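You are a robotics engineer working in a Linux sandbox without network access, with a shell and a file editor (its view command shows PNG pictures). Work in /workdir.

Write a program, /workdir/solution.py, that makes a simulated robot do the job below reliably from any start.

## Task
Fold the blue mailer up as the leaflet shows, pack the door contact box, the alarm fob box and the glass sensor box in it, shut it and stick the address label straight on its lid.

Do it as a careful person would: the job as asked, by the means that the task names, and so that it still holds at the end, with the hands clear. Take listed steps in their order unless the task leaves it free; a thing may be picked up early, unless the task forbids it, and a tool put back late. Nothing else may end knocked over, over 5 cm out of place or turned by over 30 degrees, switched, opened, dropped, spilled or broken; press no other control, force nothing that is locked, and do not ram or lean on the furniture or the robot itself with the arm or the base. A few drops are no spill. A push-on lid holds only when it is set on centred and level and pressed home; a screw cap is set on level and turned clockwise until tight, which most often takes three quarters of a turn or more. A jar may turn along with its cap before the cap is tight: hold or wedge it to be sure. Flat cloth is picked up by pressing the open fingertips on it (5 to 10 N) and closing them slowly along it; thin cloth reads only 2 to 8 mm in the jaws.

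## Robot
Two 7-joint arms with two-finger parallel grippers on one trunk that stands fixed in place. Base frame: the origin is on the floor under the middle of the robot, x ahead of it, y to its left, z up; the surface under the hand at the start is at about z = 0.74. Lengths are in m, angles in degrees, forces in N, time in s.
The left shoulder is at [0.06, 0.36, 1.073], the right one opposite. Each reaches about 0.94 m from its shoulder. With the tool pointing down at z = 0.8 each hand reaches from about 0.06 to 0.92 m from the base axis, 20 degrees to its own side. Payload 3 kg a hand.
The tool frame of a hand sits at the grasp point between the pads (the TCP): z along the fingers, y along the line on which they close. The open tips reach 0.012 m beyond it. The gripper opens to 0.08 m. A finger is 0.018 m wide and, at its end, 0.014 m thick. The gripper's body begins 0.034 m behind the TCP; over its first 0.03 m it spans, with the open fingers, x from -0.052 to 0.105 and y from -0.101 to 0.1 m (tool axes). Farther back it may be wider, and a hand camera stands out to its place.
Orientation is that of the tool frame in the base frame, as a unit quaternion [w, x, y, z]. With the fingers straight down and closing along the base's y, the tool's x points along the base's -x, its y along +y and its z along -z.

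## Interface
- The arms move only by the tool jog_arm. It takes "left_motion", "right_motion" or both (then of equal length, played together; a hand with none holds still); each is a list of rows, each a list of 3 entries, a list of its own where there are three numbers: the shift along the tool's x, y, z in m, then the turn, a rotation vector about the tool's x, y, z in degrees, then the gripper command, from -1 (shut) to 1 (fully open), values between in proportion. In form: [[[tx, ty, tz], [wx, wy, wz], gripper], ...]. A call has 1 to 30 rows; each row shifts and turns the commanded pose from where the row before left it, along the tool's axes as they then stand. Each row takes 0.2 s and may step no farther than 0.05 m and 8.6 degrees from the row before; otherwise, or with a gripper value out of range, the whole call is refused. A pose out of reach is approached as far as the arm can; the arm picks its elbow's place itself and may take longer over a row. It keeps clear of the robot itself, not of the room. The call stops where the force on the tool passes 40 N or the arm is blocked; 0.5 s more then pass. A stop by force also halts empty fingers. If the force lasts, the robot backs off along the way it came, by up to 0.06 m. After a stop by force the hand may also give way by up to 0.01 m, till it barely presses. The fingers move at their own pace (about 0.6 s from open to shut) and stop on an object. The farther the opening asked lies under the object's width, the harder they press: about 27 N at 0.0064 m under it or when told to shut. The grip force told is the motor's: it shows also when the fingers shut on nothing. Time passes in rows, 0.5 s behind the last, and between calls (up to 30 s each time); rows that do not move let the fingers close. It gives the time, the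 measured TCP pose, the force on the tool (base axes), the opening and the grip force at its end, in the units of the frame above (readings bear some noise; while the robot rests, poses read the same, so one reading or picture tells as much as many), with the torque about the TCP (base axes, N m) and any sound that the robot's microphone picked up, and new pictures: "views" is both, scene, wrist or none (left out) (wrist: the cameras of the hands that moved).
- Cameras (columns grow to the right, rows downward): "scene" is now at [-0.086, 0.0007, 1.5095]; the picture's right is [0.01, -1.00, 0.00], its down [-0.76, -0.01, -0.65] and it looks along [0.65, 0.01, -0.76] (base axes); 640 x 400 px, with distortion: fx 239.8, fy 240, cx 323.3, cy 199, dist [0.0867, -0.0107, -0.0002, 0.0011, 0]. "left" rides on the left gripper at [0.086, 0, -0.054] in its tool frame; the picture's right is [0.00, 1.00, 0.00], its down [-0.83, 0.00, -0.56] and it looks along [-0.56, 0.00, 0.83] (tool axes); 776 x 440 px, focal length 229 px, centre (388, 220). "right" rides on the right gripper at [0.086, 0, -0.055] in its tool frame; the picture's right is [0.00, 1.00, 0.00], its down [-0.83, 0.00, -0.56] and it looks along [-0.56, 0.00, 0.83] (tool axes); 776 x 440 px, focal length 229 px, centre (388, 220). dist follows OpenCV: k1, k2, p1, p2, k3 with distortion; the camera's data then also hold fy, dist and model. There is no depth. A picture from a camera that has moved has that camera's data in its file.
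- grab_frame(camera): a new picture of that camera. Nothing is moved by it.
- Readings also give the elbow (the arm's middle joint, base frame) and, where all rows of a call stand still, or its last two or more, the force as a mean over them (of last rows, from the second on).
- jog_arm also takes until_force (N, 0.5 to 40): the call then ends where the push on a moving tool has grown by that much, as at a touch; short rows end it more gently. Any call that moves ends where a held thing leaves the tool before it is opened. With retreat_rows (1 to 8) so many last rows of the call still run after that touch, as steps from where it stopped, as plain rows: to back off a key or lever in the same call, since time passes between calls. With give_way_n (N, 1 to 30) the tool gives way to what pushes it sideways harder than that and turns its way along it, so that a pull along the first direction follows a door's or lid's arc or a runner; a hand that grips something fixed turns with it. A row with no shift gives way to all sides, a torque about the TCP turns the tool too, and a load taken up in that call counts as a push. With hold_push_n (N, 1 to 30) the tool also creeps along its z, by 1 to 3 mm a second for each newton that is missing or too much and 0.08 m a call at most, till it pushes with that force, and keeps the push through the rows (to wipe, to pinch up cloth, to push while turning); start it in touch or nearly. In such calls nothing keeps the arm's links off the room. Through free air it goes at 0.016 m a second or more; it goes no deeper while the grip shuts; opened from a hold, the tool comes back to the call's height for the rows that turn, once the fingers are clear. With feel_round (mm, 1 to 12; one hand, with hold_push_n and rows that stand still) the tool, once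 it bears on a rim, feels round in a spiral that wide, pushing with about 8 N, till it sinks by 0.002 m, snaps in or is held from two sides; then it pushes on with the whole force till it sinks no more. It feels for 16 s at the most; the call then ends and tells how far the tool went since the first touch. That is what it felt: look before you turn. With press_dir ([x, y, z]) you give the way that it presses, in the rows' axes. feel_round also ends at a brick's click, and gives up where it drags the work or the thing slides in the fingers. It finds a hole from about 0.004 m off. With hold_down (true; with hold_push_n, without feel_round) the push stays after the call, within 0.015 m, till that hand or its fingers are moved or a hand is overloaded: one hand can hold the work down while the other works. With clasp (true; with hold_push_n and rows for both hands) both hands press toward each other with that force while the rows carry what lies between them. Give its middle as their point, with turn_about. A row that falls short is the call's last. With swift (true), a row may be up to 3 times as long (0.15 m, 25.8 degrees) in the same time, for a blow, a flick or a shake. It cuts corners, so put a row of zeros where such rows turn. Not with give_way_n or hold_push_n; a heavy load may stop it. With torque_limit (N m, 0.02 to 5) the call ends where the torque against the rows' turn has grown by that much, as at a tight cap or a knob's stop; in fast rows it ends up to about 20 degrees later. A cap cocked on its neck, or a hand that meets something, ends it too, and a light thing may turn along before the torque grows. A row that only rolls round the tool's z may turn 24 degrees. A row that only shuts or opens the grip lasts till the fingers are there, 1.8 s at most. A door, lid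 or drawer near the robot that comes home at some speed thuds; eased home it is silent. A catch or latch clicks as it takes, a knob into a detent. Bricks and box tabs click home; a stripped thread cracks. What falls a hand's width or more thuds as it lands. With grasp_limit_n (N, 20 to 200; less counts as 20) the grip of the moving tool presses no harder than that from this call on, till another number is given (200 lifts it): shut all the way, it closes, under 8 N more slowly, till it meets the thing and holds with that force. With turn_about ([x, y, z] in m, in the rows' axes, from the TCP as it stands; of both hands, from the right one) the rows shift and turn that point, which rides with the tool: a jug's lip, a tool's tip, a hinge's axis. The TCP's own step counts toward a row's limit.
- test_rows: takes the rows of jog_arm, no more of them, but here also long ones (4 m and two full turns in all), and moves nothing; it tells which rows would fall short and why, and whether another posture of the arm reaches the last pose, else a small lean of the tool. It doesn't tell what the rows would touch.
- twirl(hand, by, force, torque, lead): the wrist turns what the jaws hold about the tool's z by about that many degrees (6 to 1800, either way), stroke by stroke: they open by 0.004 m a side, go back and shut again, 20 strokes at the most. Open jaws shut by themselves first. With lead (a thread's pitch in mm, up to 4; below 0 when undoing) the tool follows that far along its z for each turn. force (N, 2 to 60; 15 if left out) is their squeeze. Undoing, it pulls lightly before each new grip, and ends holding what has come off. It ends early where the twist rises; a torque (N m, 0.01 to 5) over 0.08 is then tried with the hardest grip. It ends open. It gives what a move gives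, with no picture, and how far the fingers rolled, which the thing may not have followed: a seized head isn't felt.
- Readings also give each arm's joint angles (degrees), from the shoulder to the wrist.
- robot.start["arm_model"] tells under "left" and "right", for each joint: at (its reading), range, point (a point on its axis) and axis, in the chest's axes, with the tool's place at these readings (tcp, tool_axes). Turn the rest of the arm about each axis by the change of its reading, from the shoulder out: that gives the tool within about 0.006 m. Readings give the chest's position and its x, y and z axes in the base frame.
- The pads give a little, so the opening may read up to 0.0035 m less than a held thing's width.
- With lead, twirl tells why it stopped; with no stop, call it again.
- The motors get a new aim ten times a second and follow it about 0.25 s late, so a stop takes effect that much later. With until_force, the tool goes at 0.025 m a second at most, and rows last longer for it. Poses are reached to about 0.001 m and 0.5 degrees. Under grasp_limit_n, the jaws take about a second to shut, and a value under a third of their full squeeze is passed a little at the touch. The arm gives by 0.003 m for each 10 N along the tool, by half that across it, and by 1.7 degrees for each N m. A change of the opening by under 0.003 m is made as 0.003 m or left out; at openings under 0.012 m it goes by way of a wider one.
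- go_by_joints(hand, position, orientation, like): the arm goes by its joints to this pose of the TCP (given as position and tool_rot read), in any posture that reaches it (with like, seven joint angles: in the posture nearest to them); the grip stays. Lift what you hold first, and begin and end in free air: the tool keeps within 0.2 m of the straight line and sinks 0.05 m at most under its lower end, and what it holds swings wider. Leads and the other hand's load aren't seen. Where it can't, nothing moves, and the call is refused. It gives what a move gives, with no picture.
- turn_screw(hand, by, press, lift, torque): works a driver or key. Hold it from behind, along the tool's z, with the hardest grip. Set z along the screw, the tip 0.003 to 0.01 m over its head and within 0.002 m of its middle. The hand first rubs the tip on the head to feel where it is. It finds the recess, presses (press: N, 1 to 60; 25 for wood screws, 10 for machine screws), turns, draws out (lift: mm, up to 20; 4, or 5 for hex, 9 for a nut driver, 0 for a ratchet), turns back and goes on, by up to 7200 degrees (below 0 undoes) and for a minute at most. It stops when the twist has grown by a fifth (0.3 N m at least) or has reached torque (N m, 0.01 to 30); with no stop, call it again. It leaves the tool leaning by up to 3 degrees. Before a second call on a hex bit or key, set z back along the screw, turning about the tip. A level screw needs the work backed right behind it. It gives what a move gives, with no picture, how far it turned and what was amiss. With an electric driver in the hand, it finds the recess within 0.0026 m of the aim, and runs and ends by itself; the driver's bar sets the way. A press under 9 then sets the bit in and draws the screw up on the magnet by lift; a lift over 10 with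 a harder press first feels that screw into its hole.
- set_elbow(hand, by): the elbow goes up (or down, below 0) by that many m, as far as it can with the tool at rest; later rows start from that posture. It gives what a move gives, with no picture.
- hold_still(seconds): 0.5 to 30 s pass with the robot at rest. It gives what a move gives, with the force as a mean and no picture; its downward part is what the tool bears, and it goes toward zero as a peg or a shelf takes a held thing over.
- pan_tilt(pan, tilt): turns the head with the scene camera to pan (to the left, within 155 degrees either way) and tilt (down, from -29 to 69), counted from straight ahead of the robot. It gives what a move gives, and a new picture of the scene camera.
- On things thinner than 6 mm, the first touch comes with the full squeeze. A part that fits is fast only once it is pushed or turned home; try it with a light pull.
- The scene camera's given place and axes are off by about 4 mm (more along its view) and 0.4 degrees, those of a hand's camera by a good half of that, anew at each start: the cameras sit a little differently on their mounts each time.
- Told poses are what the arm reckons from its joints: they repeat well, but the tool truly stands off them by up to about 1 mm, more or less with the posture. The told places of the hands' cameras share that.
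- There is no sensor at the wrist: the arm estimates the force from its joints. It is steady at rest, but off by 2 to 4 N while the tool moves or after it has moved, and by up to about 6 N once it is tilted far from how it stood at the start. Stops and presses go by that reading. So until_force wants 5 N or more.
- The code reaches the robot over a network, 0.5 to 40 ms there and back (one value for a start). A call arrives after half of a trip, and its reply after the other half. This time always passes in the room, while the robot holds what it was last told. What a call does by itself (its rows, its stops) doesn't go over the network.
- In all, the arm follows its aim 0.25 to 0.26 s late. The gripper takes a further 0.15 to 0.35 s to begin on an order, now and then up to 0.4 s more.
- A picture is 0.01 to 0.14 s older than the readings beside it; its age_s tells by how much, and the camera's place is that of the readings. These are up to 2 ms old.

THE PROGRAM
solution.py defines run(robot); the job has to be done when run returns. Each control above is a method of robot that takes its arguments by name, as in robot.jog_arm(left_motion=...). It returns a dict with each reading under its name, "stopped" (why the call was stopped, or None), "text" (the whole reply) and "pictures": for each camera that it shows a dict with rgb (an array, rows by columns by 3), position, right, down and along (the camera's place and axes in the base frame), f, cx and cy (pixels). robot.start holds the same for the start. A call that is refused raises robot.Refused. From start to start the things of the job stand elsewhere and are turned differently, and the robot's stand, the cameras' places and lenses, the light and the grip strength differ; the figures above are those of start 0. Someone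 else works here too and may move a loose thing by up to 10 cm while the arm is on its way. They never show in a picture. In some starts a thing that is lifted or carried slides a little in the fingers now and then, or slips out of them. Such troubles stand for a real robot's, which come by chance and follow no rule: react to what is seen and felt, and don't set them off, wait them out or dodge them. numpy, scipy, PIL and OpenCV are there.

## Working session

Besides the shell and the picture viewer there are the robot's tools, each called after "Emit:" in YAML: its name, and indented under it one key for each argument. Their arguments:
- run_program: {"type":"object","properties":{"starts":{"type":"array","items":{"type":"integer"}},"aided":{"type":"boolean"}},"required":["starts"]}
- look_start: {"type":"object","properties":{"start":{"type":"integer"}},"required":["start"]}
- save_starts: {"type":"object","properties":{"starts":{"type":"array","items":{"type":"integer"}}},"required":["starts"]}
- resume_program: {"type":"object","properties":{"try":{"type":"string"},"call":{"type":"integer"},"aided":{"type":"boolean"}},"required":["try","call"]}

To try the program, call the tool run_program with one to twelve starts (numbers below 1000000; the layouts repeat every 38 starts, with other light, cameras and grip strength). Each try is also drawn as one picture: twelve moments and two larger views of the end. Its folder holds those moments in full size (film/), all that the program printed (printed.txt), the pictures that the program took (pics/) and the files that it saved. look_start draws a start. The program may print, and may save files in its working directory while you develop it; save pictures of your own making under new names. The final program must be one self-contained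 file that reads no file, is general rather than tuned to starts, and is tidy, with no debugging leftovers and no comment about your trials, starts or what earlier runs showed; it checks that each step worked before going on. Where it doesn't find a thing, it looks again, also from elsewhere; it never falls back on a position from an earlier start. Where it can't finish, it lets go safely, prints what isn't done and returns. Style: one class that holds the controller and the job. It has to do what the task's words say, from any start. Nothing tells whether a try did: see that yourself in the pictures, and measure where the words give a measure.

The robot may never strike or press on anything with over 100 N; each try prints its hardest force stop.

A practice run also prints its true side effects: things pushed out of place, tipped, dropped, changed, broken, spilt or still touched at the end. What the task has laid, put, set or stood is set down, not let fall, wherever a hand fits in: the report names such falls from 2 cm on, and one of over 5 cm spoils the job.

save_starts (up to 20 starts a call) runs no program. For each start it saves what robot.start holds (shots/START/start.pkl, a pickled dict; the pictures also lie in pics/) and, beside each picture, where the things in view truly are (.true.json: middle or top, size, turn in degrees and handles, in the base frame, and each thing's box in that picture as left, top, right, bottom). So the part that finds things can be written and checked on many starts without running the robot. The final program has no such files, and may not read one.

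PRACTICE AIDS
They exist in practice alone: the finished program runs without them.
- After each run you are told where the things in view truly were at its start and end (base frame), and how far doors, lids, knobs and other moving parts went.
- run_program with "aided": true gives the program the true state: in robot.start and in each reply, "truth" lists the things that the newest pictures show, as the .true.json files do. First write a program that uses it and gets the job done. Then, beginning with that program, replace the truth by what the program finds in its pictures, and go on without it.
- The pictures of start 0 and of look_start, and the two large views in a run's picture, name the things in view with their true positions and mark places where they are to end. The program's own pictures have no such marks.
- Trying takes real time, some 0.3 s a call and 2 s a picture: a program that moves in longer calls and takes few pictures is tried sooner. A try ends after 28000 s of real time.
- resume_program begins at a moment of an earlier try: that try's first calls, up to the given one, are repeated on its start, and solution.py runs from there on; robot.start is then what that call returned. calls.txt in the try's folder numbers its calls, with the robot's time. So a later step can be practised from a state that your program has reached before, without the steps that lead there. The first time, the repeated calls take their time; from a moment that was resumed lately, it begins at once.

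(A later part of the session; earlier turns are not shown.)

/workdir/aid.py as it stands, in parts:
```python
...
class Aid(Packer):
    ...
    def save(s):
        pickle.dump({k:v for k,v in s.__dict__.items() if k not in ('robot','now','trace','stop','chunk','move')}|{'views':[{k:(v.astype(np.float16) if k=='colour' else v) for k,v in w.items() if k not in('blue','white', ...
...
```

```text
truly, at the end (base frame, m): address label middle [0.461, 0.089, 0.812], turned -92.0 degrees; blue mailer left wall top middle [0.471, 0.18, 0.813], turned to 81.7 degrees (shut 90.0, open 0.0); blue mailer right wall top middle [0.467, -0.001, 0.813], turned to 79.1 degrees (shut 90.0, open 0.0); blue mailer left lid wing middle [0.472, 0.172, 0.784], turned to 89.2 degrees (shut 90.0, open 0.0); blue mailer right lid wing middle [0.469, 0.007, 0.784], turned to 89.2 degrees (shut 90.0, open 0.0); blue mailer left outer wall middle [0.471, 0.183, 0.777], turned to 89.7 degrees (shut 90.0, open 0.0); blue mailer left inner wall middle [0.471, 0.176, 0.779], turned to 97.6 degrees (shut 90.0, open 0.0); blue mailer right outer wall middle [0.467, -0.004, 0.777], turned to 89.7 degrees (shut 90.0, open 0.0); blue mailer right inner wall middle [0.467, 0.003, 0.779], turned to 100.2 degrees (shut 90.0, open 0.0); blue mailer lid middle [0.47, 0.089, 0.81], turned to 91.5 degrees (shut 90.0, open 0.0); blue mailer back wall middle [0.527, 0.088, 0.777], turned to 90.8 degrees (shut 90.0, open 0.0); blue mailer front wall middle [0.41, 0.091, 0.777], turned to 89.4 degrees (shut 90.0, open 0.0); yellow pick tray middle [0.502, 0.381, 0.746], turned 165.0 degrees; label feeder middle [0.521, -0.368, 0.777], turned -89.0 degrees
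truly, parts that move: blue mailer right lid wing turns from 90 (shut) to 0 (open) degrees: 0 at the start, 0 to 158.2 on the way, 89.2 at the end; blue mailer right back ear turns from 90 (shut) to 0 (open) degrees: 0 at the start, -24.1 to 152.6 on the way, 89.5 at the end; blue mailer lid turns from 90 (shut) to 0 (open) degrees: -0 at the start, -67.8 to 91.5 on the way, 91.5 at the end; blue mailer tuck flap turns from 90 (shut) to 0 (open) degrees: -0 at the start, -0 to 121 on the way, 88.1 at the end; blue mailer back wall turns from 90 (shut) to 0 (open) degrees: -0 at the start, -0 to 91.1 on the way, 90.8 at the end; blue mailer right outer wall turns from 90 (shut) to 0 (open) degrees: -0 at the start, -2.9 to 90.4 on the way, 89.7 at the end; blue mailer right wall top turns from 90 (shut) to 0 (open) degrees: 0 at the start, -0.2 to 91.9 on the way, 79.1 at the end; blue mailer right inner wall turns from 90 (shut) to 0 (open) degrees: 0 at the start, 0 to 128.7 on the way, 100.2 at the end
The mailer is folded, packed, shut and labelled.

start 1192: the program ran to its end; ended at 1153 s after 464 calls; force stops 0; side effects: none; picture: runs/088_start1192/film.png
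truly, at the start (base frame, m): blue mailer middle [0.558, -0.049, 0.741], turned -60.0 degrees; door contact box middle [0.498, 0.456, 0.753], turned -162.0 degrees; blue mailer inside top [0.561, -0.047, 0.743], turned -60.0 degrees; alarm fob box middle [0.527, 0.383, 0.752], turned -159.0 degrees; glass sensor box middle [0.555, 0.311, 0.753], turned -156.0 degrees; address label middle [0.593, -0.39, 0.815], turned -85.0 degrees; blue mailer right outer wall middle [0.623, -0.16, 0.741], turned to -0.0 degrees (shut 90.0, open 0.0); blue mailer right wall top middle [0.643, -0.193, 0.741], turned to 0.0 degrees (shut 90.0, open 0.0); blue mailer right back ear middle [0.697, -0.102, 0.741], turned to 0.0 degrees (shut 90.0, open 0.0); blue mailer right inner wall middle [0.662, -0.226, 0.741], turned to 0.0 degrees (shut 90.0, open 0.0); blue mailer right front ear middle [0.536, -0.196, 0.741], turned to -0.0 degrees (shut 90.0, open 0.0); blue mailer back wall middle [0.639, -0.001, 0.741], turned to -0.0 degrees (shut 90.0, open 0.0); blue mailer front wall middle [0.476, -0.096, 0.741], turned to 0.0 degrees (shut 90.0, open 0.0); blue mailer right lid wing middle [0.774, -0.047, 0.741], turned to 0.0 degrees (shut 90.0, open 0.0); label feeder middle [0.631, -0.387, 0.777], turned -85.0 degrees; blue mailer lid middle [0.719, 0.046, 0.741], turned to -0.0 degrees (shut 90.0, open 0.0)
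truly, at the end (base frame, m): address label middle [0.455, 0.044, 0.812], turned -90.0 degrees; blue mailer left wall top middle [0.466, 0.136, 0.813], turned to 83.6 degrees (shut 90.0, open 0.0); blue mailer right wall top middle [0.463, -0.045, 0.813], turned to 89.8 degrees (shut 90.0, open 0.0); blue mailer left lid wing middle [0.467, 0.128, 0.784], turned to 89.2 degrees (shut 90.0, open 0.0); blue mailer right lid wing middle [0.465, -0.037, 0.784], turned to 89.2 degrees (shut 90.0, open 0.0); blue mailer left outer wall middle [0.466, 0.139, 0.777], turned to 89.6 degrees (shut 90.0, open 0.0); blue mailer left inner wall middle [0.466, 0.132, 0.778], turned to 95.8 degrees (shut 90.0, open 0.0); blue mailer right outer wall middle [0.463, -0.048, 0.777], turned to 89.6 degrees (shut 90.0, open 0.0); blue mailer right inner wall middle [0.463, -0.041, 0.778], turned to 89.6 degrees (shut 90.0, open 0.0); blue mailer lid middle [0.465, 0.045, 0.81], turned to 91.5 degrees (shut 90.0, open 0.0); blue mailer back wall middle [0.523, 0.045, 0.777], turned to 90.8 degrees (shut 90.0, open 0.0); blue mailer front wall middle [0.405, 0.046, 0.777], turned to 89.4 degrees (shut 90.0, open 0.0); yellow pick tray middle [0.527, 0.383, 0.746], turned -159.0 degrees; label feeder middle [0.63, -0.387, 0.777], turned -85.0 degrees
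truly, parts that move: blue mailer right outer wall turns from 90 (shut) to 0 (open) degrees: -0 at the start, -3 to 90.4 on the way, 89.6 at the end; blue mailer right wall top turns from 90 (shut) to 0 (open) degrees: 0 at the start, -0.2 to 99.7 on the way, 89.8 at the end; blue mailer right back ear turns from 90 (shut) to 0 (open) degrees: 0 at the start, -26.5 to 151.6 on the way, 89.5 at the end; blue mailer right inner wall turns from 90 (shut) to 0 (open) degrees: 0 at the start, 0 to 91.8 on the way, 89.6 at the end; blue mailer right front ear turns from 90 (shut) to 0 (open) degrees: -0 at the start, -28.1 to 151.5 on the way, 89.5 at the end; blue mailer back wall turns from 90 (shut) to 0 (open) degrees: -0 at the start, -0 to 91.1 on the way, 90.8 at the end; blue mailer front wall turns from 90 (shut) to 0 (open) degrees: 0 at the start, 0 to 147.3 on the way, 89.4 at the end; blue mailer right lid wing turns from 90 (shut) to 0 (open) degrees: 0 at the start, 0 to 157.4 on the way, 89.2 at the end
The mailer is folded, packed, shut and labelled.

start 1193: the program ran to its end; ended at 1070 s after 433 calls; force stops 0; side effects: none; picture: runs/088_start1193/film.png
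truly, at the start (base frame, m): blue mailer middle [0.478, 0.04, 0.741], turned -108.0 degrees; door contact box middle [0.447, 0.417, 0.753], turned -68.0 degrees; blue mailer inside top [0.482, 0.039, 0.743], turned -108.0 degrees; alarm fob box middle [0.518, 0.45, 0.752], turned -65.0 degrees; glass sensor box middle [0.589, 0.483, 0.753], turned -62.0 degrees; address label middle [0.49, -0.335, 0.815], turned -77.0 degrees; blue mailer back wall middle [0.568, 0.011, 0.741], turned to -0.0 degrees (shut 90.0, open 0.0); blue mailer right back ear middle [0.53, -0.099, 0.741], turned to 0.0 degrees (shut 90.0, open 0.0); blue mailer right outer wall middle [0.437, -0.082, 0.741], turned to -0.0 degrees (shut 90.0, open 0.0); blue mailer lid middle [0.656, -0.019, 0.741], turned to -0.0 degrees (shut 90.0, open 0.0); blue mailer right lid wing middle [0.622, -0.122, 0.741], turned to 0.0 degrees (shut 90.0, open 0.0); blue mailer right wall top middle [0.425, -0.119, 0.741], turned to 0.0 degrees (shut 90.0, open 0.0); blue mailer left back ear middle [0.603, 0.121, 0.741], turned to 0.0 degrees (shut 90.0, open 0.0); blue mailer right inner wall middle [0.413, -0.155, 0.741], turned to 0.0 degrees (shut 90.0, open 0.0); blue mailer left inner wall middle [0.543, 0.236, 0.741], turned to 0.0 degrees (shut 90.0, open 0.0); blue mailer front wall middle [0.389, 0.07, 0.741], turned to 0.0 degrees (shut 90.0, open 0.0)
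truly, at the end (base frame, m): address label middle [0.461, 0.125, 0.812], turned -92.0 degrees; blue mailer left wall top middle [0.468, 0.217, 0.813], turned to 81.5 degrees (shut 90.0, open 0.0); blue mailer right wall top middle [0.465, 0.037, 0.813], turned to 85.6 degrees (shut 90.0, open 0.0); blue mailer left lid wing middle [0.47, 0.209, 0.784], turned to 89.3 degrees (shut 90.0, open 0.0); blue mailer right lid wing middle [0.467, 0.045, 0.784], turned to 89.5 degrees (shut 90.0, open 0.0); blue mailer left outer wall middle [0.468, 0.22, 0.777], turned to 89.7 degrees (shut 90.0, open 0.0); blue mailer left inner wall middle [0.468, 0.213, 0.779], turned to 97.9 degrees (shut 90.0, open 0.0); blue mailer right outer wall middle [0.465, 0.033, 0.777], turned to 89.6 degrees (shut 90.0, open 0.0); blue mailer right inner wall middle [0.465, 0.041, 0.778], turned to 93.8 degrees (shut 90.0, open 0.0); blue mailer lid middle [0.467, 0.127, 0.81], turned to 91.4 degrees (shut 90.0, open 0.0); blue mailer back wall middle [0.525, 0.126, 0.777], turned to 90.9 degrees (shut 90.0, open 0.0); blue mailer front wall middle [0.407, 0.128, 0.777], turned to 89.4 degrees (shut 90.0, open 0.0); yellow pick tray middle [0.518, 0.45, 0.746], turned -65.0 degrees; label feeder middle [0.527, -0.327, 0.777], turned -77.0 degrees
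truly, parts that move: blue mailer back wall turns from 90 (shut) to 0 (open) degrees: -0 at the start, -0 to 91.1 on the way, 90.9 at the end; blue mailer right back ear turns from 90 (shut) to 0 (open) degrees: 0 at the start, -25.2 to 152 on the way, 89.5 at the end; blue mailer right outer wall turns from 90 (shut) to 0 (open) degrees: -0 at the start, -1.2 to 90.4 on the way, 89.6 at the end; blue mailer lid turns from 90 (shut) to 0 (open) degrees: -0 at the start, -67.7 to 91.5 on the way, 91.4 at the end; blue mailer right lid wing turns from 90 (shut) to 0 (open) degrees: 0 at the start, 0 to 158.2 on the way, 89.5 at the end; blue mailer right wall top turns from 90 (shut) to 0 (open) degrees: 0 at the start, -0.2 to 92.1 on the way, 85.6 at the end; blue mailer left back ear turns from 90 (shut) to 0 (open) degrees: 0 at the start, -25.2 to 157.7 on the way, 89.5 at the end; blue mailer right inner wall turns from 90 (shut) to 0 (open) degrees: 0 at the start, 0 to 130.2 on the way, 93.8 at the end
The mailer is folded, packed, shut and labelled.

start 1194: the program ran to its end; ended at 1208 s after 505 calls; force stops 0; side effects: none; picture: runs/088_start1194/film.png
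truly, at the start (base frame, m): blue mailer middle [0.478, 0.041, 0.741], turned -84.0 degrees; door contact box middle [0.481, 0.505, 0.753], turned -128.0 degrees; blue mailer inside top [0.482, 0.041, 0.743], turned -84.0 degrees; alarm fob box middle [0.544, 0.46, 0.752], turned -125.0 degrees; glass sensor box middle [0.608, 0.415, 0.753], turned -122.0 degrees; address label middle [0.532, -0.315, 0.815], turned -58.0 degrees; blue mailer left inner wall middle [0.455, 0.246, 0.741], turned to 0.0 degrees (shut 90.0, open 0.0); yellow pick tray middle [0.544, 0.46, 0.746], turned -125.0 degrees; blue mailer left wall top middle [0.459, 0.208, 0.741], turned to 0.0 degrees (shut 90.0, open 0.0); blue mailer right front ear middle [0.398, -0.085, 0.741], turned to -0.0 degrees (shut 90.0, open 0.0); blue mailer left outer wall middle [0.464, 0.169, 0.741], turned to -0.0 degrees (shut 90.0, open 0.0); blue mailer right outer wall middle [0.492, -0.087, 0.741], turned to -0.0 degrees (shut 90.0, open 0.0); blue mailer front wall middle [0.384, 0.031, 0.741], turned to 0.0 degrees (shut 90.0, open 0.0); blue mailer right wall top middle [0.497, -0.126, 0.741], turned to 0.0 degrees (shut 90.0, open 0.0); blue mailer left front ear middle [0.372, 0.146, 0.741], turned to -0.0 degrees (shut 90.0, open 0.0); blue mailer right inner wall middle [0.501, -0.164, 0.741], turned to 0.0 degrees (shut 90.0, open 0.0)
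truly, at the end (base frame, m): address label middle [0.457, 0.141, 0.812], turned -92.0 degrees; blue mailer right wall top middle [0.464, 0.055, 0.813], turned to 79.1 degrees (shut 90.0, open 0.0); blue mailer left wall top middle [0.465, 0.235, 0.812], turned to 91.0 degrees (shut 90.0, open 0.0); blue mailer right lid wing middle [0.465, 0.062, 0.784], turned to 89.2 degrees (shut 90.0, open 0.0); blue mailer left lid wing middle [0.467, 0.227, 0.784], turned to 89.2 degrees (shut 90.0, open 0.0); blue mailer right outer wall middle [0.464, 0.051, 0.777], turned to 89.7 degrees (shut 90.0, open 0.0); blue mailer right inner wall middle [0.464, 0.058, 0.779], turned to 100.2 degrees (shut 90.0, open 0.0); blue mailer left outer wall middle [0.465, 0.238, 0.777], turned to 89.6 degrees (shut 90.0, open 0.0); blue mailer left inner wall middle [0.465, 0.231, 0.777], turned to 88.4 degrees (shut 90.0, open 0.0); blue mailer lid middle [0.465, 0.145, 0.81], turned to 91.5 degrees (shut 90.0, open 0.0); blue mailer back wall middle [0.523, 0.144, 0.777], turned to 90.8 degrees (shut 90.0, open 0.0); blue mailer front wall middle [0.405, 0.145, 0.777], turned to 89.4 degrees (shut 90.0, open 0.0); yellow pick tray middle [0.544, 0.46, 0.746], turned -125.0 degrees; label feeder middle [0.564, -0.295, 0.777], turned -58.0 degrees
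truly, parts that move: blue mailer left inner wall turns from 90 (shut) to 0 (open) degrees: 0 at the start, 0 to 125 on the way, 88.4 at the end; blue mailer left wall top turns from 90 (shut) to 0 (open) degrees: 0 at the start, 0 to 92.3 on the way, 91 at the end; blue mailer right front ear turns from 90 (shut) to 0 (open) degrees: -0 at the start, -27.9 to 152.4 on the way, 89.5 at the end; blue mailer left outer wall turns from 90 (shut) to 0 (open) degrees: -0 at the start, -0.3 to 90.8 on the way, 89.6 at the end; blue mailer right outer wall turns from 90 (shut) to 0 (open) degrees: -0 at the start, -3.1 to 90.4 on the way, 89.7 at the end; blue mailer front wall turns from 90 (shut) to 0 (open) degrees: 0 at the start, 0 to 147 on the way, 89.4 at the end; blue mailer right wall top turns from 90 (shut) to 0 (open) degrees: 0 at the start, -0.2 to 91.5 on the way, 79.1 at the end; blue mailer left front ear turns from 90 (shut) to 0 (open) degrees: -0 at the start, -27.9 to 164.5 on the way, 89.5 at the end
The mailer is folded, packed, shut and labelled.

start 1195: the program ran to its end; ended at 1240 s after 487 calls; force stops 0; side effects: none; picture: runs/088_start1195/film.png
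truly, at the start (base frame, m): blue mailer middle [0.597, -0.14, 0.741], turned -111.0 degrees; door contact box middle [0.644, 0.242, 0.753], turned 43.0 degrees; blue mailer inside top [0.601, -0.141, 0.743], turned -111.0 degrees; alarm fob box middle [0.587, 0.296, 0.752], turned 46.0 degrees; glass sensor box middle [0.531, 0.35, 0.753], turned 49.0 degrees; address label middle [0.647, -0.49, 0.815], turned -83.0 degrees; yellow pick tray middle [0.587, 0.296, 0.746], turned 46.0 degrees; blue mailer right front ear middle [0.468, -0.215, 0.741], turned to -0.0 degrees (shut 90.0, open 0.0); blue mailer right outer wall middle [0.551, -0.26, 0.741], turned to -0.0 degrees (shut 90.0, open 0.0); blue mailer right wall top middle [0.537, -0.297, 0.741], turned to 0.0 degrees (shut 90.0, open 0.0); blue mailer front wall middle [0.509, -0.106, 0.741], turned to 0.0 degrees (shut 90.0, open 0.0); blue mailer right inner wall middle [0.523, -0.332, 0.741], turned to 0.0 degrees (shut 90.0, open 0.0); blue mailer right back ear middle [0.642, -0.282, 0.741], turned to 0.0 degrees (shut 90.0, open 0.0); blue mailer left inner wall middle [0.672, 0.052, 0.741], turned to 0.0 degrees (shut 90.0, open 0.0); blue mailer back wall middle [0.686, -0.174, 0.741], turned to -0.0 degrees (shut 90.0, open 0.0); blue mailer left wall top middle [0.658, 0.017, 0.741], turned to 0.0 degrees (shut 90.0, open 0.0)
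truly, at the end (base frame, m): address label middle [0.454, -0.018, 0.812], turned -92.0 degrees; blue mailer right wall top middle [0.459, -0.106, 0.813], turned to 78.9 degrees (shut 90.0, open 0.0); blue mailer left wall top middle [0.46, 0.074, 0.812], turned to 93.5 degrees (shut 90.0, open 0.0); blue mailer right lid wing middle [0.46, -0.099, 0.784], turned to 89.2 degrees (shut 90.0, open 0.0); blue mailer left lid wing middle [0.461, 0.066, 0.784], turned to 89.2 degrees (shut 90.0, open 0.0); blue mailer right outer wall middle [0.459, -0.11, 0.777], turned to 89.7 degrees (shut 90.0, open 0.0); blue mailer right inner wall middle [0.459, -0.103, 0.779], turned to 100.4 degrees (shut 90.0, open 0.0); blue mailer left outer wall middle [0.46, 0.077, 0.777], turned to 89.6 degrees (shut 90.0, open 0.0); blue mailer left inner wall middle [0.46, 0.07, 0.777], turned to 85.9 degrees (shut 90.0, open 0.0); blue mailer lid middle [0.46, -0.016, 0.81], turned to 91.5 degrees (shut 90.0, open 0.0); blue mailer back wall middle [0.518, -0.017, 0.777], turned to 90.8 degrees (shut 90.0, open 0.0); blue mailer front wall middle [0.4, -0.016, 0.777], turned to 89.4 degrees (shut 90.0, open 0.0); yellow pick tray middle [0.595, 0.29, 0.746], turned 46.0 degrees
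truly, parts that move: blue mailer right front ear turns from 90 (shut) to 0 (open) degrees: -0 at the start, -41.6 to 148.8 on the way, 89.5 at the end; blue mailer right outer wall turns from 90 (shut) to 0 (open) degrees: -0 at the start, -2.2 to 90.4 on the way, 89.7 at the end; blue mailer right wall top turns from 90 (shut) to 0 (open) degrees: 0 at the start, -0.2 to 91.2 on the way, 78.9 at the end; blue mailer front wall turns from 90 (shut) to 0 (open) degrees: 0 at the start, 0 to 150.5 on the way, 89.4 at the end; blue mailer right inner wall turns from 90 (shut) to 0 (open) degrees: 0 at the start, 0 to 131.4 on the way, 100.4 at the end; blue mailer right back ear turns from 90 (shut) to 0 (open) degrees: 0 at the start, -25.8 to 157.6 on the way, 89.5 at the end; blue mailer left inner wall turns from 90 (shut) to 0 (open) degrees: 0 at the start, 0 to 123.8 on the way, 85.9 at the end; blue mailer back wall turns from 90 (shut) to 0 (open) degrees: -0 at the start, -0 to 91.1 on the way, 90.8 at the end
The mailer is folded, packed, shut and labelled.

start 1197: the program ran to its end; ended at 1063 s after 435 calls; force stops 2, the hardest at 43 N; side effects: none; picture: runs/088_start1197/film.png
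truly, at the start (base frame, m): blue mailer middle [0.506, -0.048, 0.741], turned -77.0 degrees; door contact box middle [0.481, 0.382, 0.753], turned -112.0 degrees; blue mailer inside top [0.51, -0.047, 0.743], turned -77.0 degrees; alarm fob box middle [0.555, 0.358, 0.752], turned -109.0 degrees; glass sensor box middle [0.629, 0.333, 0.753], turned -106.0 degrees; address label middle [0.539, -0.377, 0.815], turned -69.0 degrees; blue mailer right outer wall middle [0.535, -0.174, 0.741], turned to -0.0 degrees (shut 90.0, open 0.0); blue mailer right wall top middle [0.543, -0.212, 0.741], turned to 0.0 degrees (shut 90.0, open 0.0); blue mailer right back ear middle [0.623, -0.141, 0.741], turned to 0.0 degrees (shut 90.0, open 0.0); blue mailer right front ear middle [0.441, -0.182, 0.741], turned to -0.0 degrees (shut 90.0, open 0.0); blue mailer right inner wall middle [0.552, -0.249, 0.741], turned to 0.0 degrees (shut 90.0, open 0.0); yellow pick tray middle [0.555, 0.358, 0.746], turned -109.0 degrees; blue mailer back wall middle [0.599, -0.027, 0.741], turned to -0.0 degrees (shut 90.0, open 0.0); blue mailer front wall middle [0.415, -0.069, 0.741], turned to 0.0 degrees (shut 90.0, open 0.0); blue mailer right lid wing middle [0.713, -0.113, 0.741], turned to 0.0 degrees (shut 90.0, open 0.0); label feeder middle [0.575, -0.363, 0.777], turned -69.0 degrees
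truly, at the end (base frame, m): address label middle [0.454, 0.066, 0.812], turned -92.0 degrees; blue mailer left wall top middle [0.459, 0.157, 0.813], turned to 83.0 degrees (shut 90.0, open 0.0); blue mailer right wall top middle [0.458, -0.023, 0.813], turned to 79.3 degrees (shut 90.0, open 0.0); blue mailer left lid wing middle [0.461, 0.15, 0.784], turned to 89.2 degrees (shut 90.0, open 0.0); blue mailer right lid wing middle [0.46, -0.015, 0.784], turned to 89.2 degrees (shut 90.0, open 0.0); blue mailer left outer wall middle [0.459, 0.161, 0.777], turned to 89.7 degrees (shut 90.0, open 0.0); blue mailer left inner wall middle [0.459, 0.154, 0.778], turned to 96.4 degrees (shut 90.0, open 0.0); blue mailer right outer wall middle [0.458, -0.026, 0.777], turned to 89.7 degrees (shut 90.0, open 0.0); blue mailer right inner wall middle [0.458, -0.019, 0.779], turned to 100.0 degrees (shut 90.0, open 0.0); blue mailer lid middle [0.459, 0.067, 0.81], turned to 91.5 degrees (shut 90.0, open 0.0); blue mailer back wall middle [0.517, 0.067, 0.777], turned to 90.8 degrees (shut 90.0, open 0.0); blue mailer front wall middle [0.4, 0.068, 0.777], turned to 89.4 degrees (shut 90.0, open 0.0); yellow pick tray middle [0.555, 0.358, 0.746], turned -109.0 degrees; label feeder middle [0.575, -0.363, 0.777], turned -69.0 degrees
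truly, parts that move: blue mailer right outer wall turns from 90 (shut) to 0 (open) degrees: -0 at the start, -5.5 to 90.4 on the way, 89.7 at the end; blue mailer right wall top turns from 90 (shut) to 0 (open) degrees: 0 at the start, -0.2 to 91.7 on the way, 79.3 at the end; blue mailer right back ear turns from 90 (shut) to 0 (open) degrees: 0 at the start, -26.1 to 152.8 on the way, 89.5 at the end; blue mailer right front ear turns from 90 (shut) to 0 (open) degrees: -0 at the start, -33.3 to 149.8 on the way, 89.5 at the end; blue mailer right inner wall turns from 90 (shut) to 0 (open) degrees: 0 at the start, 0 to 131.3 on the way, 100 at the end; blue mailer back wall turns from 90 (shut) to 0 (open) degrees: -0 at the start, -0 to 91 on the way, 90.8 at the end; blue mailer front wall turns from 90 (shut) to 0 (open) degrees: 0 at the start, 0 to 148.5 on the way, 89.4 at the end; blue mailer right lid wing turns from 90 (shut) to 0 (open) degrees: 0 at the start, 0 to 156.9 on the way, 89.2 at the end
Could not fold the crease outer- at this try: stopped in row 3 (left hand): the force on the tool passed its limit at 43 N (the readings are from after the stop); the commanded pose is now the measured one
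Could not stick the label on at this try: a pose is out of reach
The mailer is folded, packed, shut and labelled.

start 1178: the program ran to its end; ended at 1141 s after 477 calls; force stops 0; side effects: none; picture: runs/088_start1178/film.png
truly, at the start (base frame, m): blue mailer middle [0.537, -0.074, 0.741], turned -111.0 degrees; door contact box middle [0.494, 0.296, 0.753], turned -47.0 degrees; blue mailer inside top [0.54, -0.076, 0.743], turned -111.0 degrees; alarm fob box middle [0.549, 0.352, 0.752], turned -44.0 degrees; glass sensor box middle [0.603, 0.407, 0.753], turned -41.0 degrees; address label middle [0.587, -0.365, 0.815], turned -119.0 degrees; yellow pick tray middle [0.549, 0.352, 0.746], turned -44.0 degrees; blue mailer right lid wing middle [0.671, -0.244, 0.741], turned to 0.0 degrees (shut 90.0, open 0.0); blue mailer lid middle [0.711, -0.143, 0.741], turned to -0.0 degrees (shut 90.0, open 0.0); blue mailer right back ear middle [0.581, -0.217, 0.741], turned to 0.0 degrees (shut 90.0, open 0.0); blue mailer back wall middle [0.625, -0.109, 0.741], turned to -0.0 degrees (shut 90.0, open 0.0); blue mailer left inner wall middle [0.612, 0.118, 0.741], turned to 0.0 degrees (shut 90.0, open 0.0); blue mailer left front ear middle [0.492, 0.068, 0.741], turned to -0.0 degrees (shut 90.0, open 0.0); label feeder middle [0.62, -0.383, 0.777], turned -119.0 degrees; blue mailer tuck flap middle [0.794, -0.175, 0.741], turned to -0.0 degrees (shut 90.0, open 0.0); blue mailer left wall top middle [0.598, 0.082, 0.741], turned to 0.0 degrees (shut 90.0, open 0.0)
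truly, at the end (base frame, m): address label middle [0.46, 0.036, 0.812], turned -92.0 degrees; blue mailer left wall top middle [0.467, 0.128, 0.813], turned to 84.3 degrees (shut 90.0, open 0.0); blue mailer right wall top middle [0.465, -0.052, 0.813], turned to 79.3 degrees (shut 90.0, open 0.0); blue mailer left lid wing middle [0.468, 0.12, 0.784], turned to 89.2 degrees (shut 90.0, open 0.0); blue mailer right lid wing middle [0.467, -0.045, 0.784], turned to 89.3 degrees (shut 90.0, open 0.0); blue mailer left outer wall middle [0.467, 0.131, 0.777], turned to 89.6 degrees (shut 90.0, open 0.0); blue mailer right outer wall middle [0.465, -0.056, 0.777], turned to 89.7 degrees (shut 90.0, open 0.0); blue mailer left inner wall middle [0.467, 0.124, 0.778], turned to 95.1 degrees (shut 90.0, open 0.0); blue mailer right inner wall middle [0.465, -0.049, 0.779], turned to 100.0 degrees (shut 90.0, open 0.0); blue mailer lid middle [0.466, 0.038, 0.81], turned to 91.5 degrees (shut 90.0, open 0.0); blue mailer back wall middle [0.524, 0.037, 0.777], turned to 90.8 degrees (shut 90.0, open 0.0); blue mailer front wall middle [0.407, 0.038, 0.777], turned to 89.4 degrees (shut 90.0, open 0.0); yellow pick tray middle [0.549, 0.352, 0.746], turned -44.0 degrees; label feeder middle [0.62, -0.383, 0.777], turned -119.0 degrees
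truly, parts that move: blue mailer right lid wing turns from 90 (shut) to 0 (open) degrees: 0 at the start, 0 to 159.2 on the way, 89.3 at the end; blue mailer lid turns from 90 (shut) to 0 (open) degrees: -0 at the start, -67.2 to 91.5 on the way, 91.5 at the end; blue mailer right back ear turns from 90 (shut) to 0 (open) degrees: 0 at the start, -27.8 to 151.9 on the way, 89.5 at the end; blue mailer back wall turns from 90 (shut) to 0 (open) degrees: -0 at the start, -0 to 91.1 on the way, 90.8 at the end; blue mailer left inner wall turns from 90 (shut) to 0 (open) degrees: 0 at the start, 0 to 126.8 on the way, 95.1 at the end; blue mailer left front ear turns from 90 (shut) to 0 (open) degrees: -0 at the start, -27.9 to 159.4 on the way, 89.5 at the end; blue mailer tuck flap turns from 90 (shut) to 0 (open) degrees: -0 at the start, -0 to 121.8 on the way, 88.1 at the end; blue mailer left wall top turns from 90 (shut) to 0 (open) degrees: 0 at the start, 0 to 87.6 on the way, 84.3 at the end
The mailer is folded, packed, shut and labelled.
```

```bash
cd /workdir; cmp solution.py sol_088.py && echo same; python3 - <<'E'
from PIL import Image
S=[1186,1187,1188,1189,1190,1191,1192,1193,1194,1195,1197,1178]
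W=Image.new('RGB',(1600,900))
for i,s in enumerate(S):
    im=Image.open(f'runs/088_start{s}/film.png').crop((0,600,640,1000))
    import glob
    f=sorted(glob.glob(f'runs/088_start{s}/pics/*_right.png'))[-1]
    W.paste(Image.open(f).crop((238,60,538,285)).resize((400,300)),(i%4*400,i//4*300))
W.save('ends088.png')
E
```

```text
same
```

View /workdir/ends088.png

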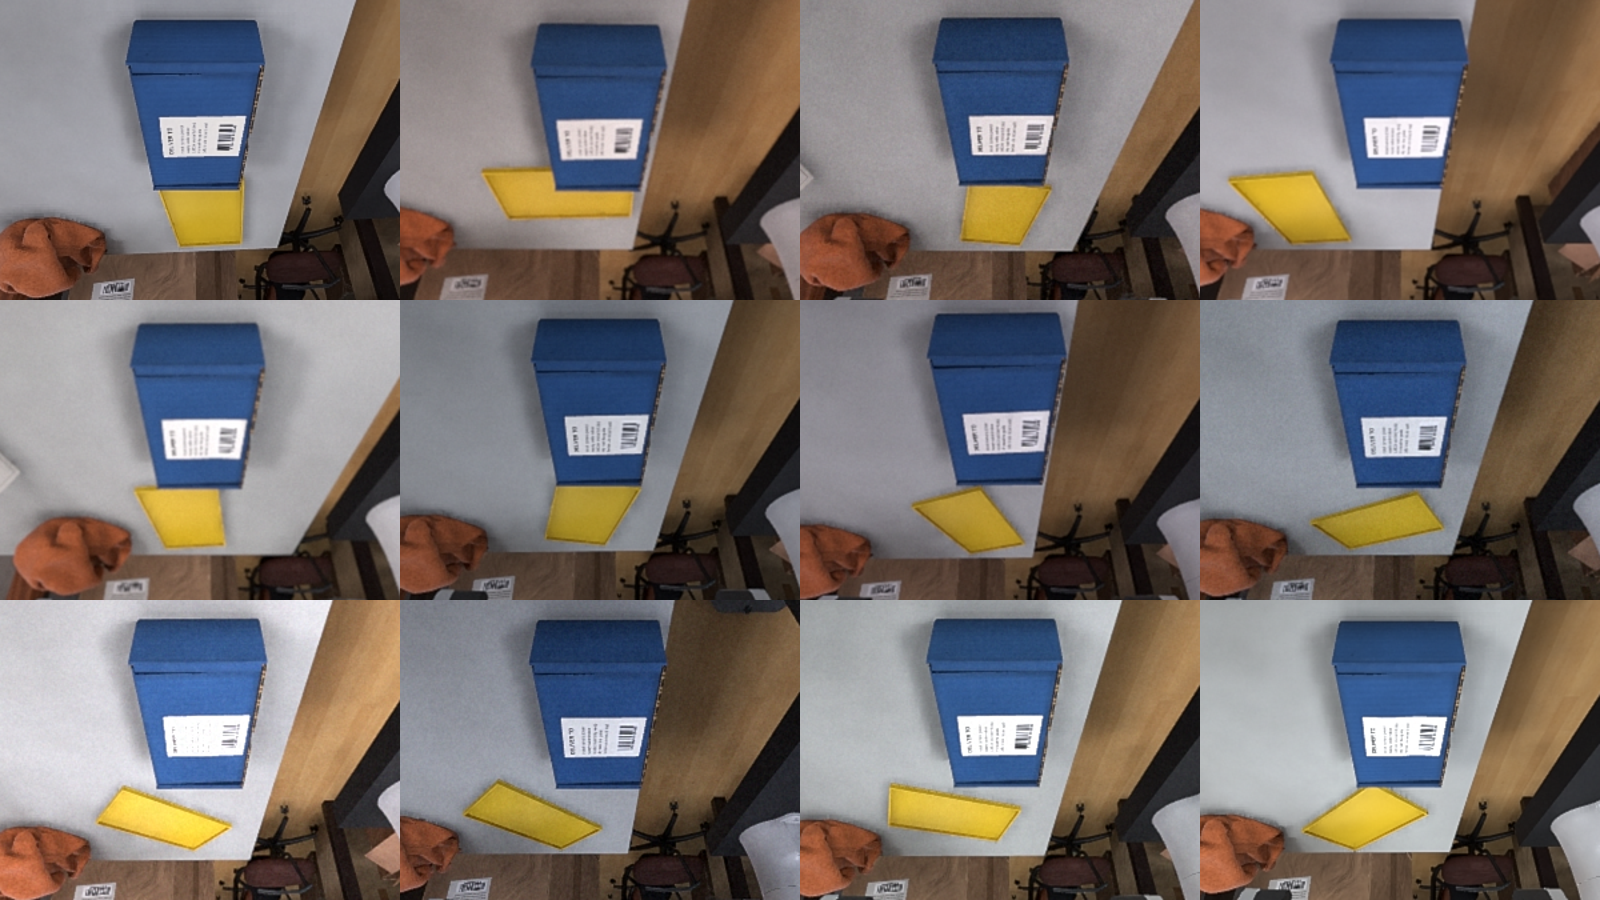

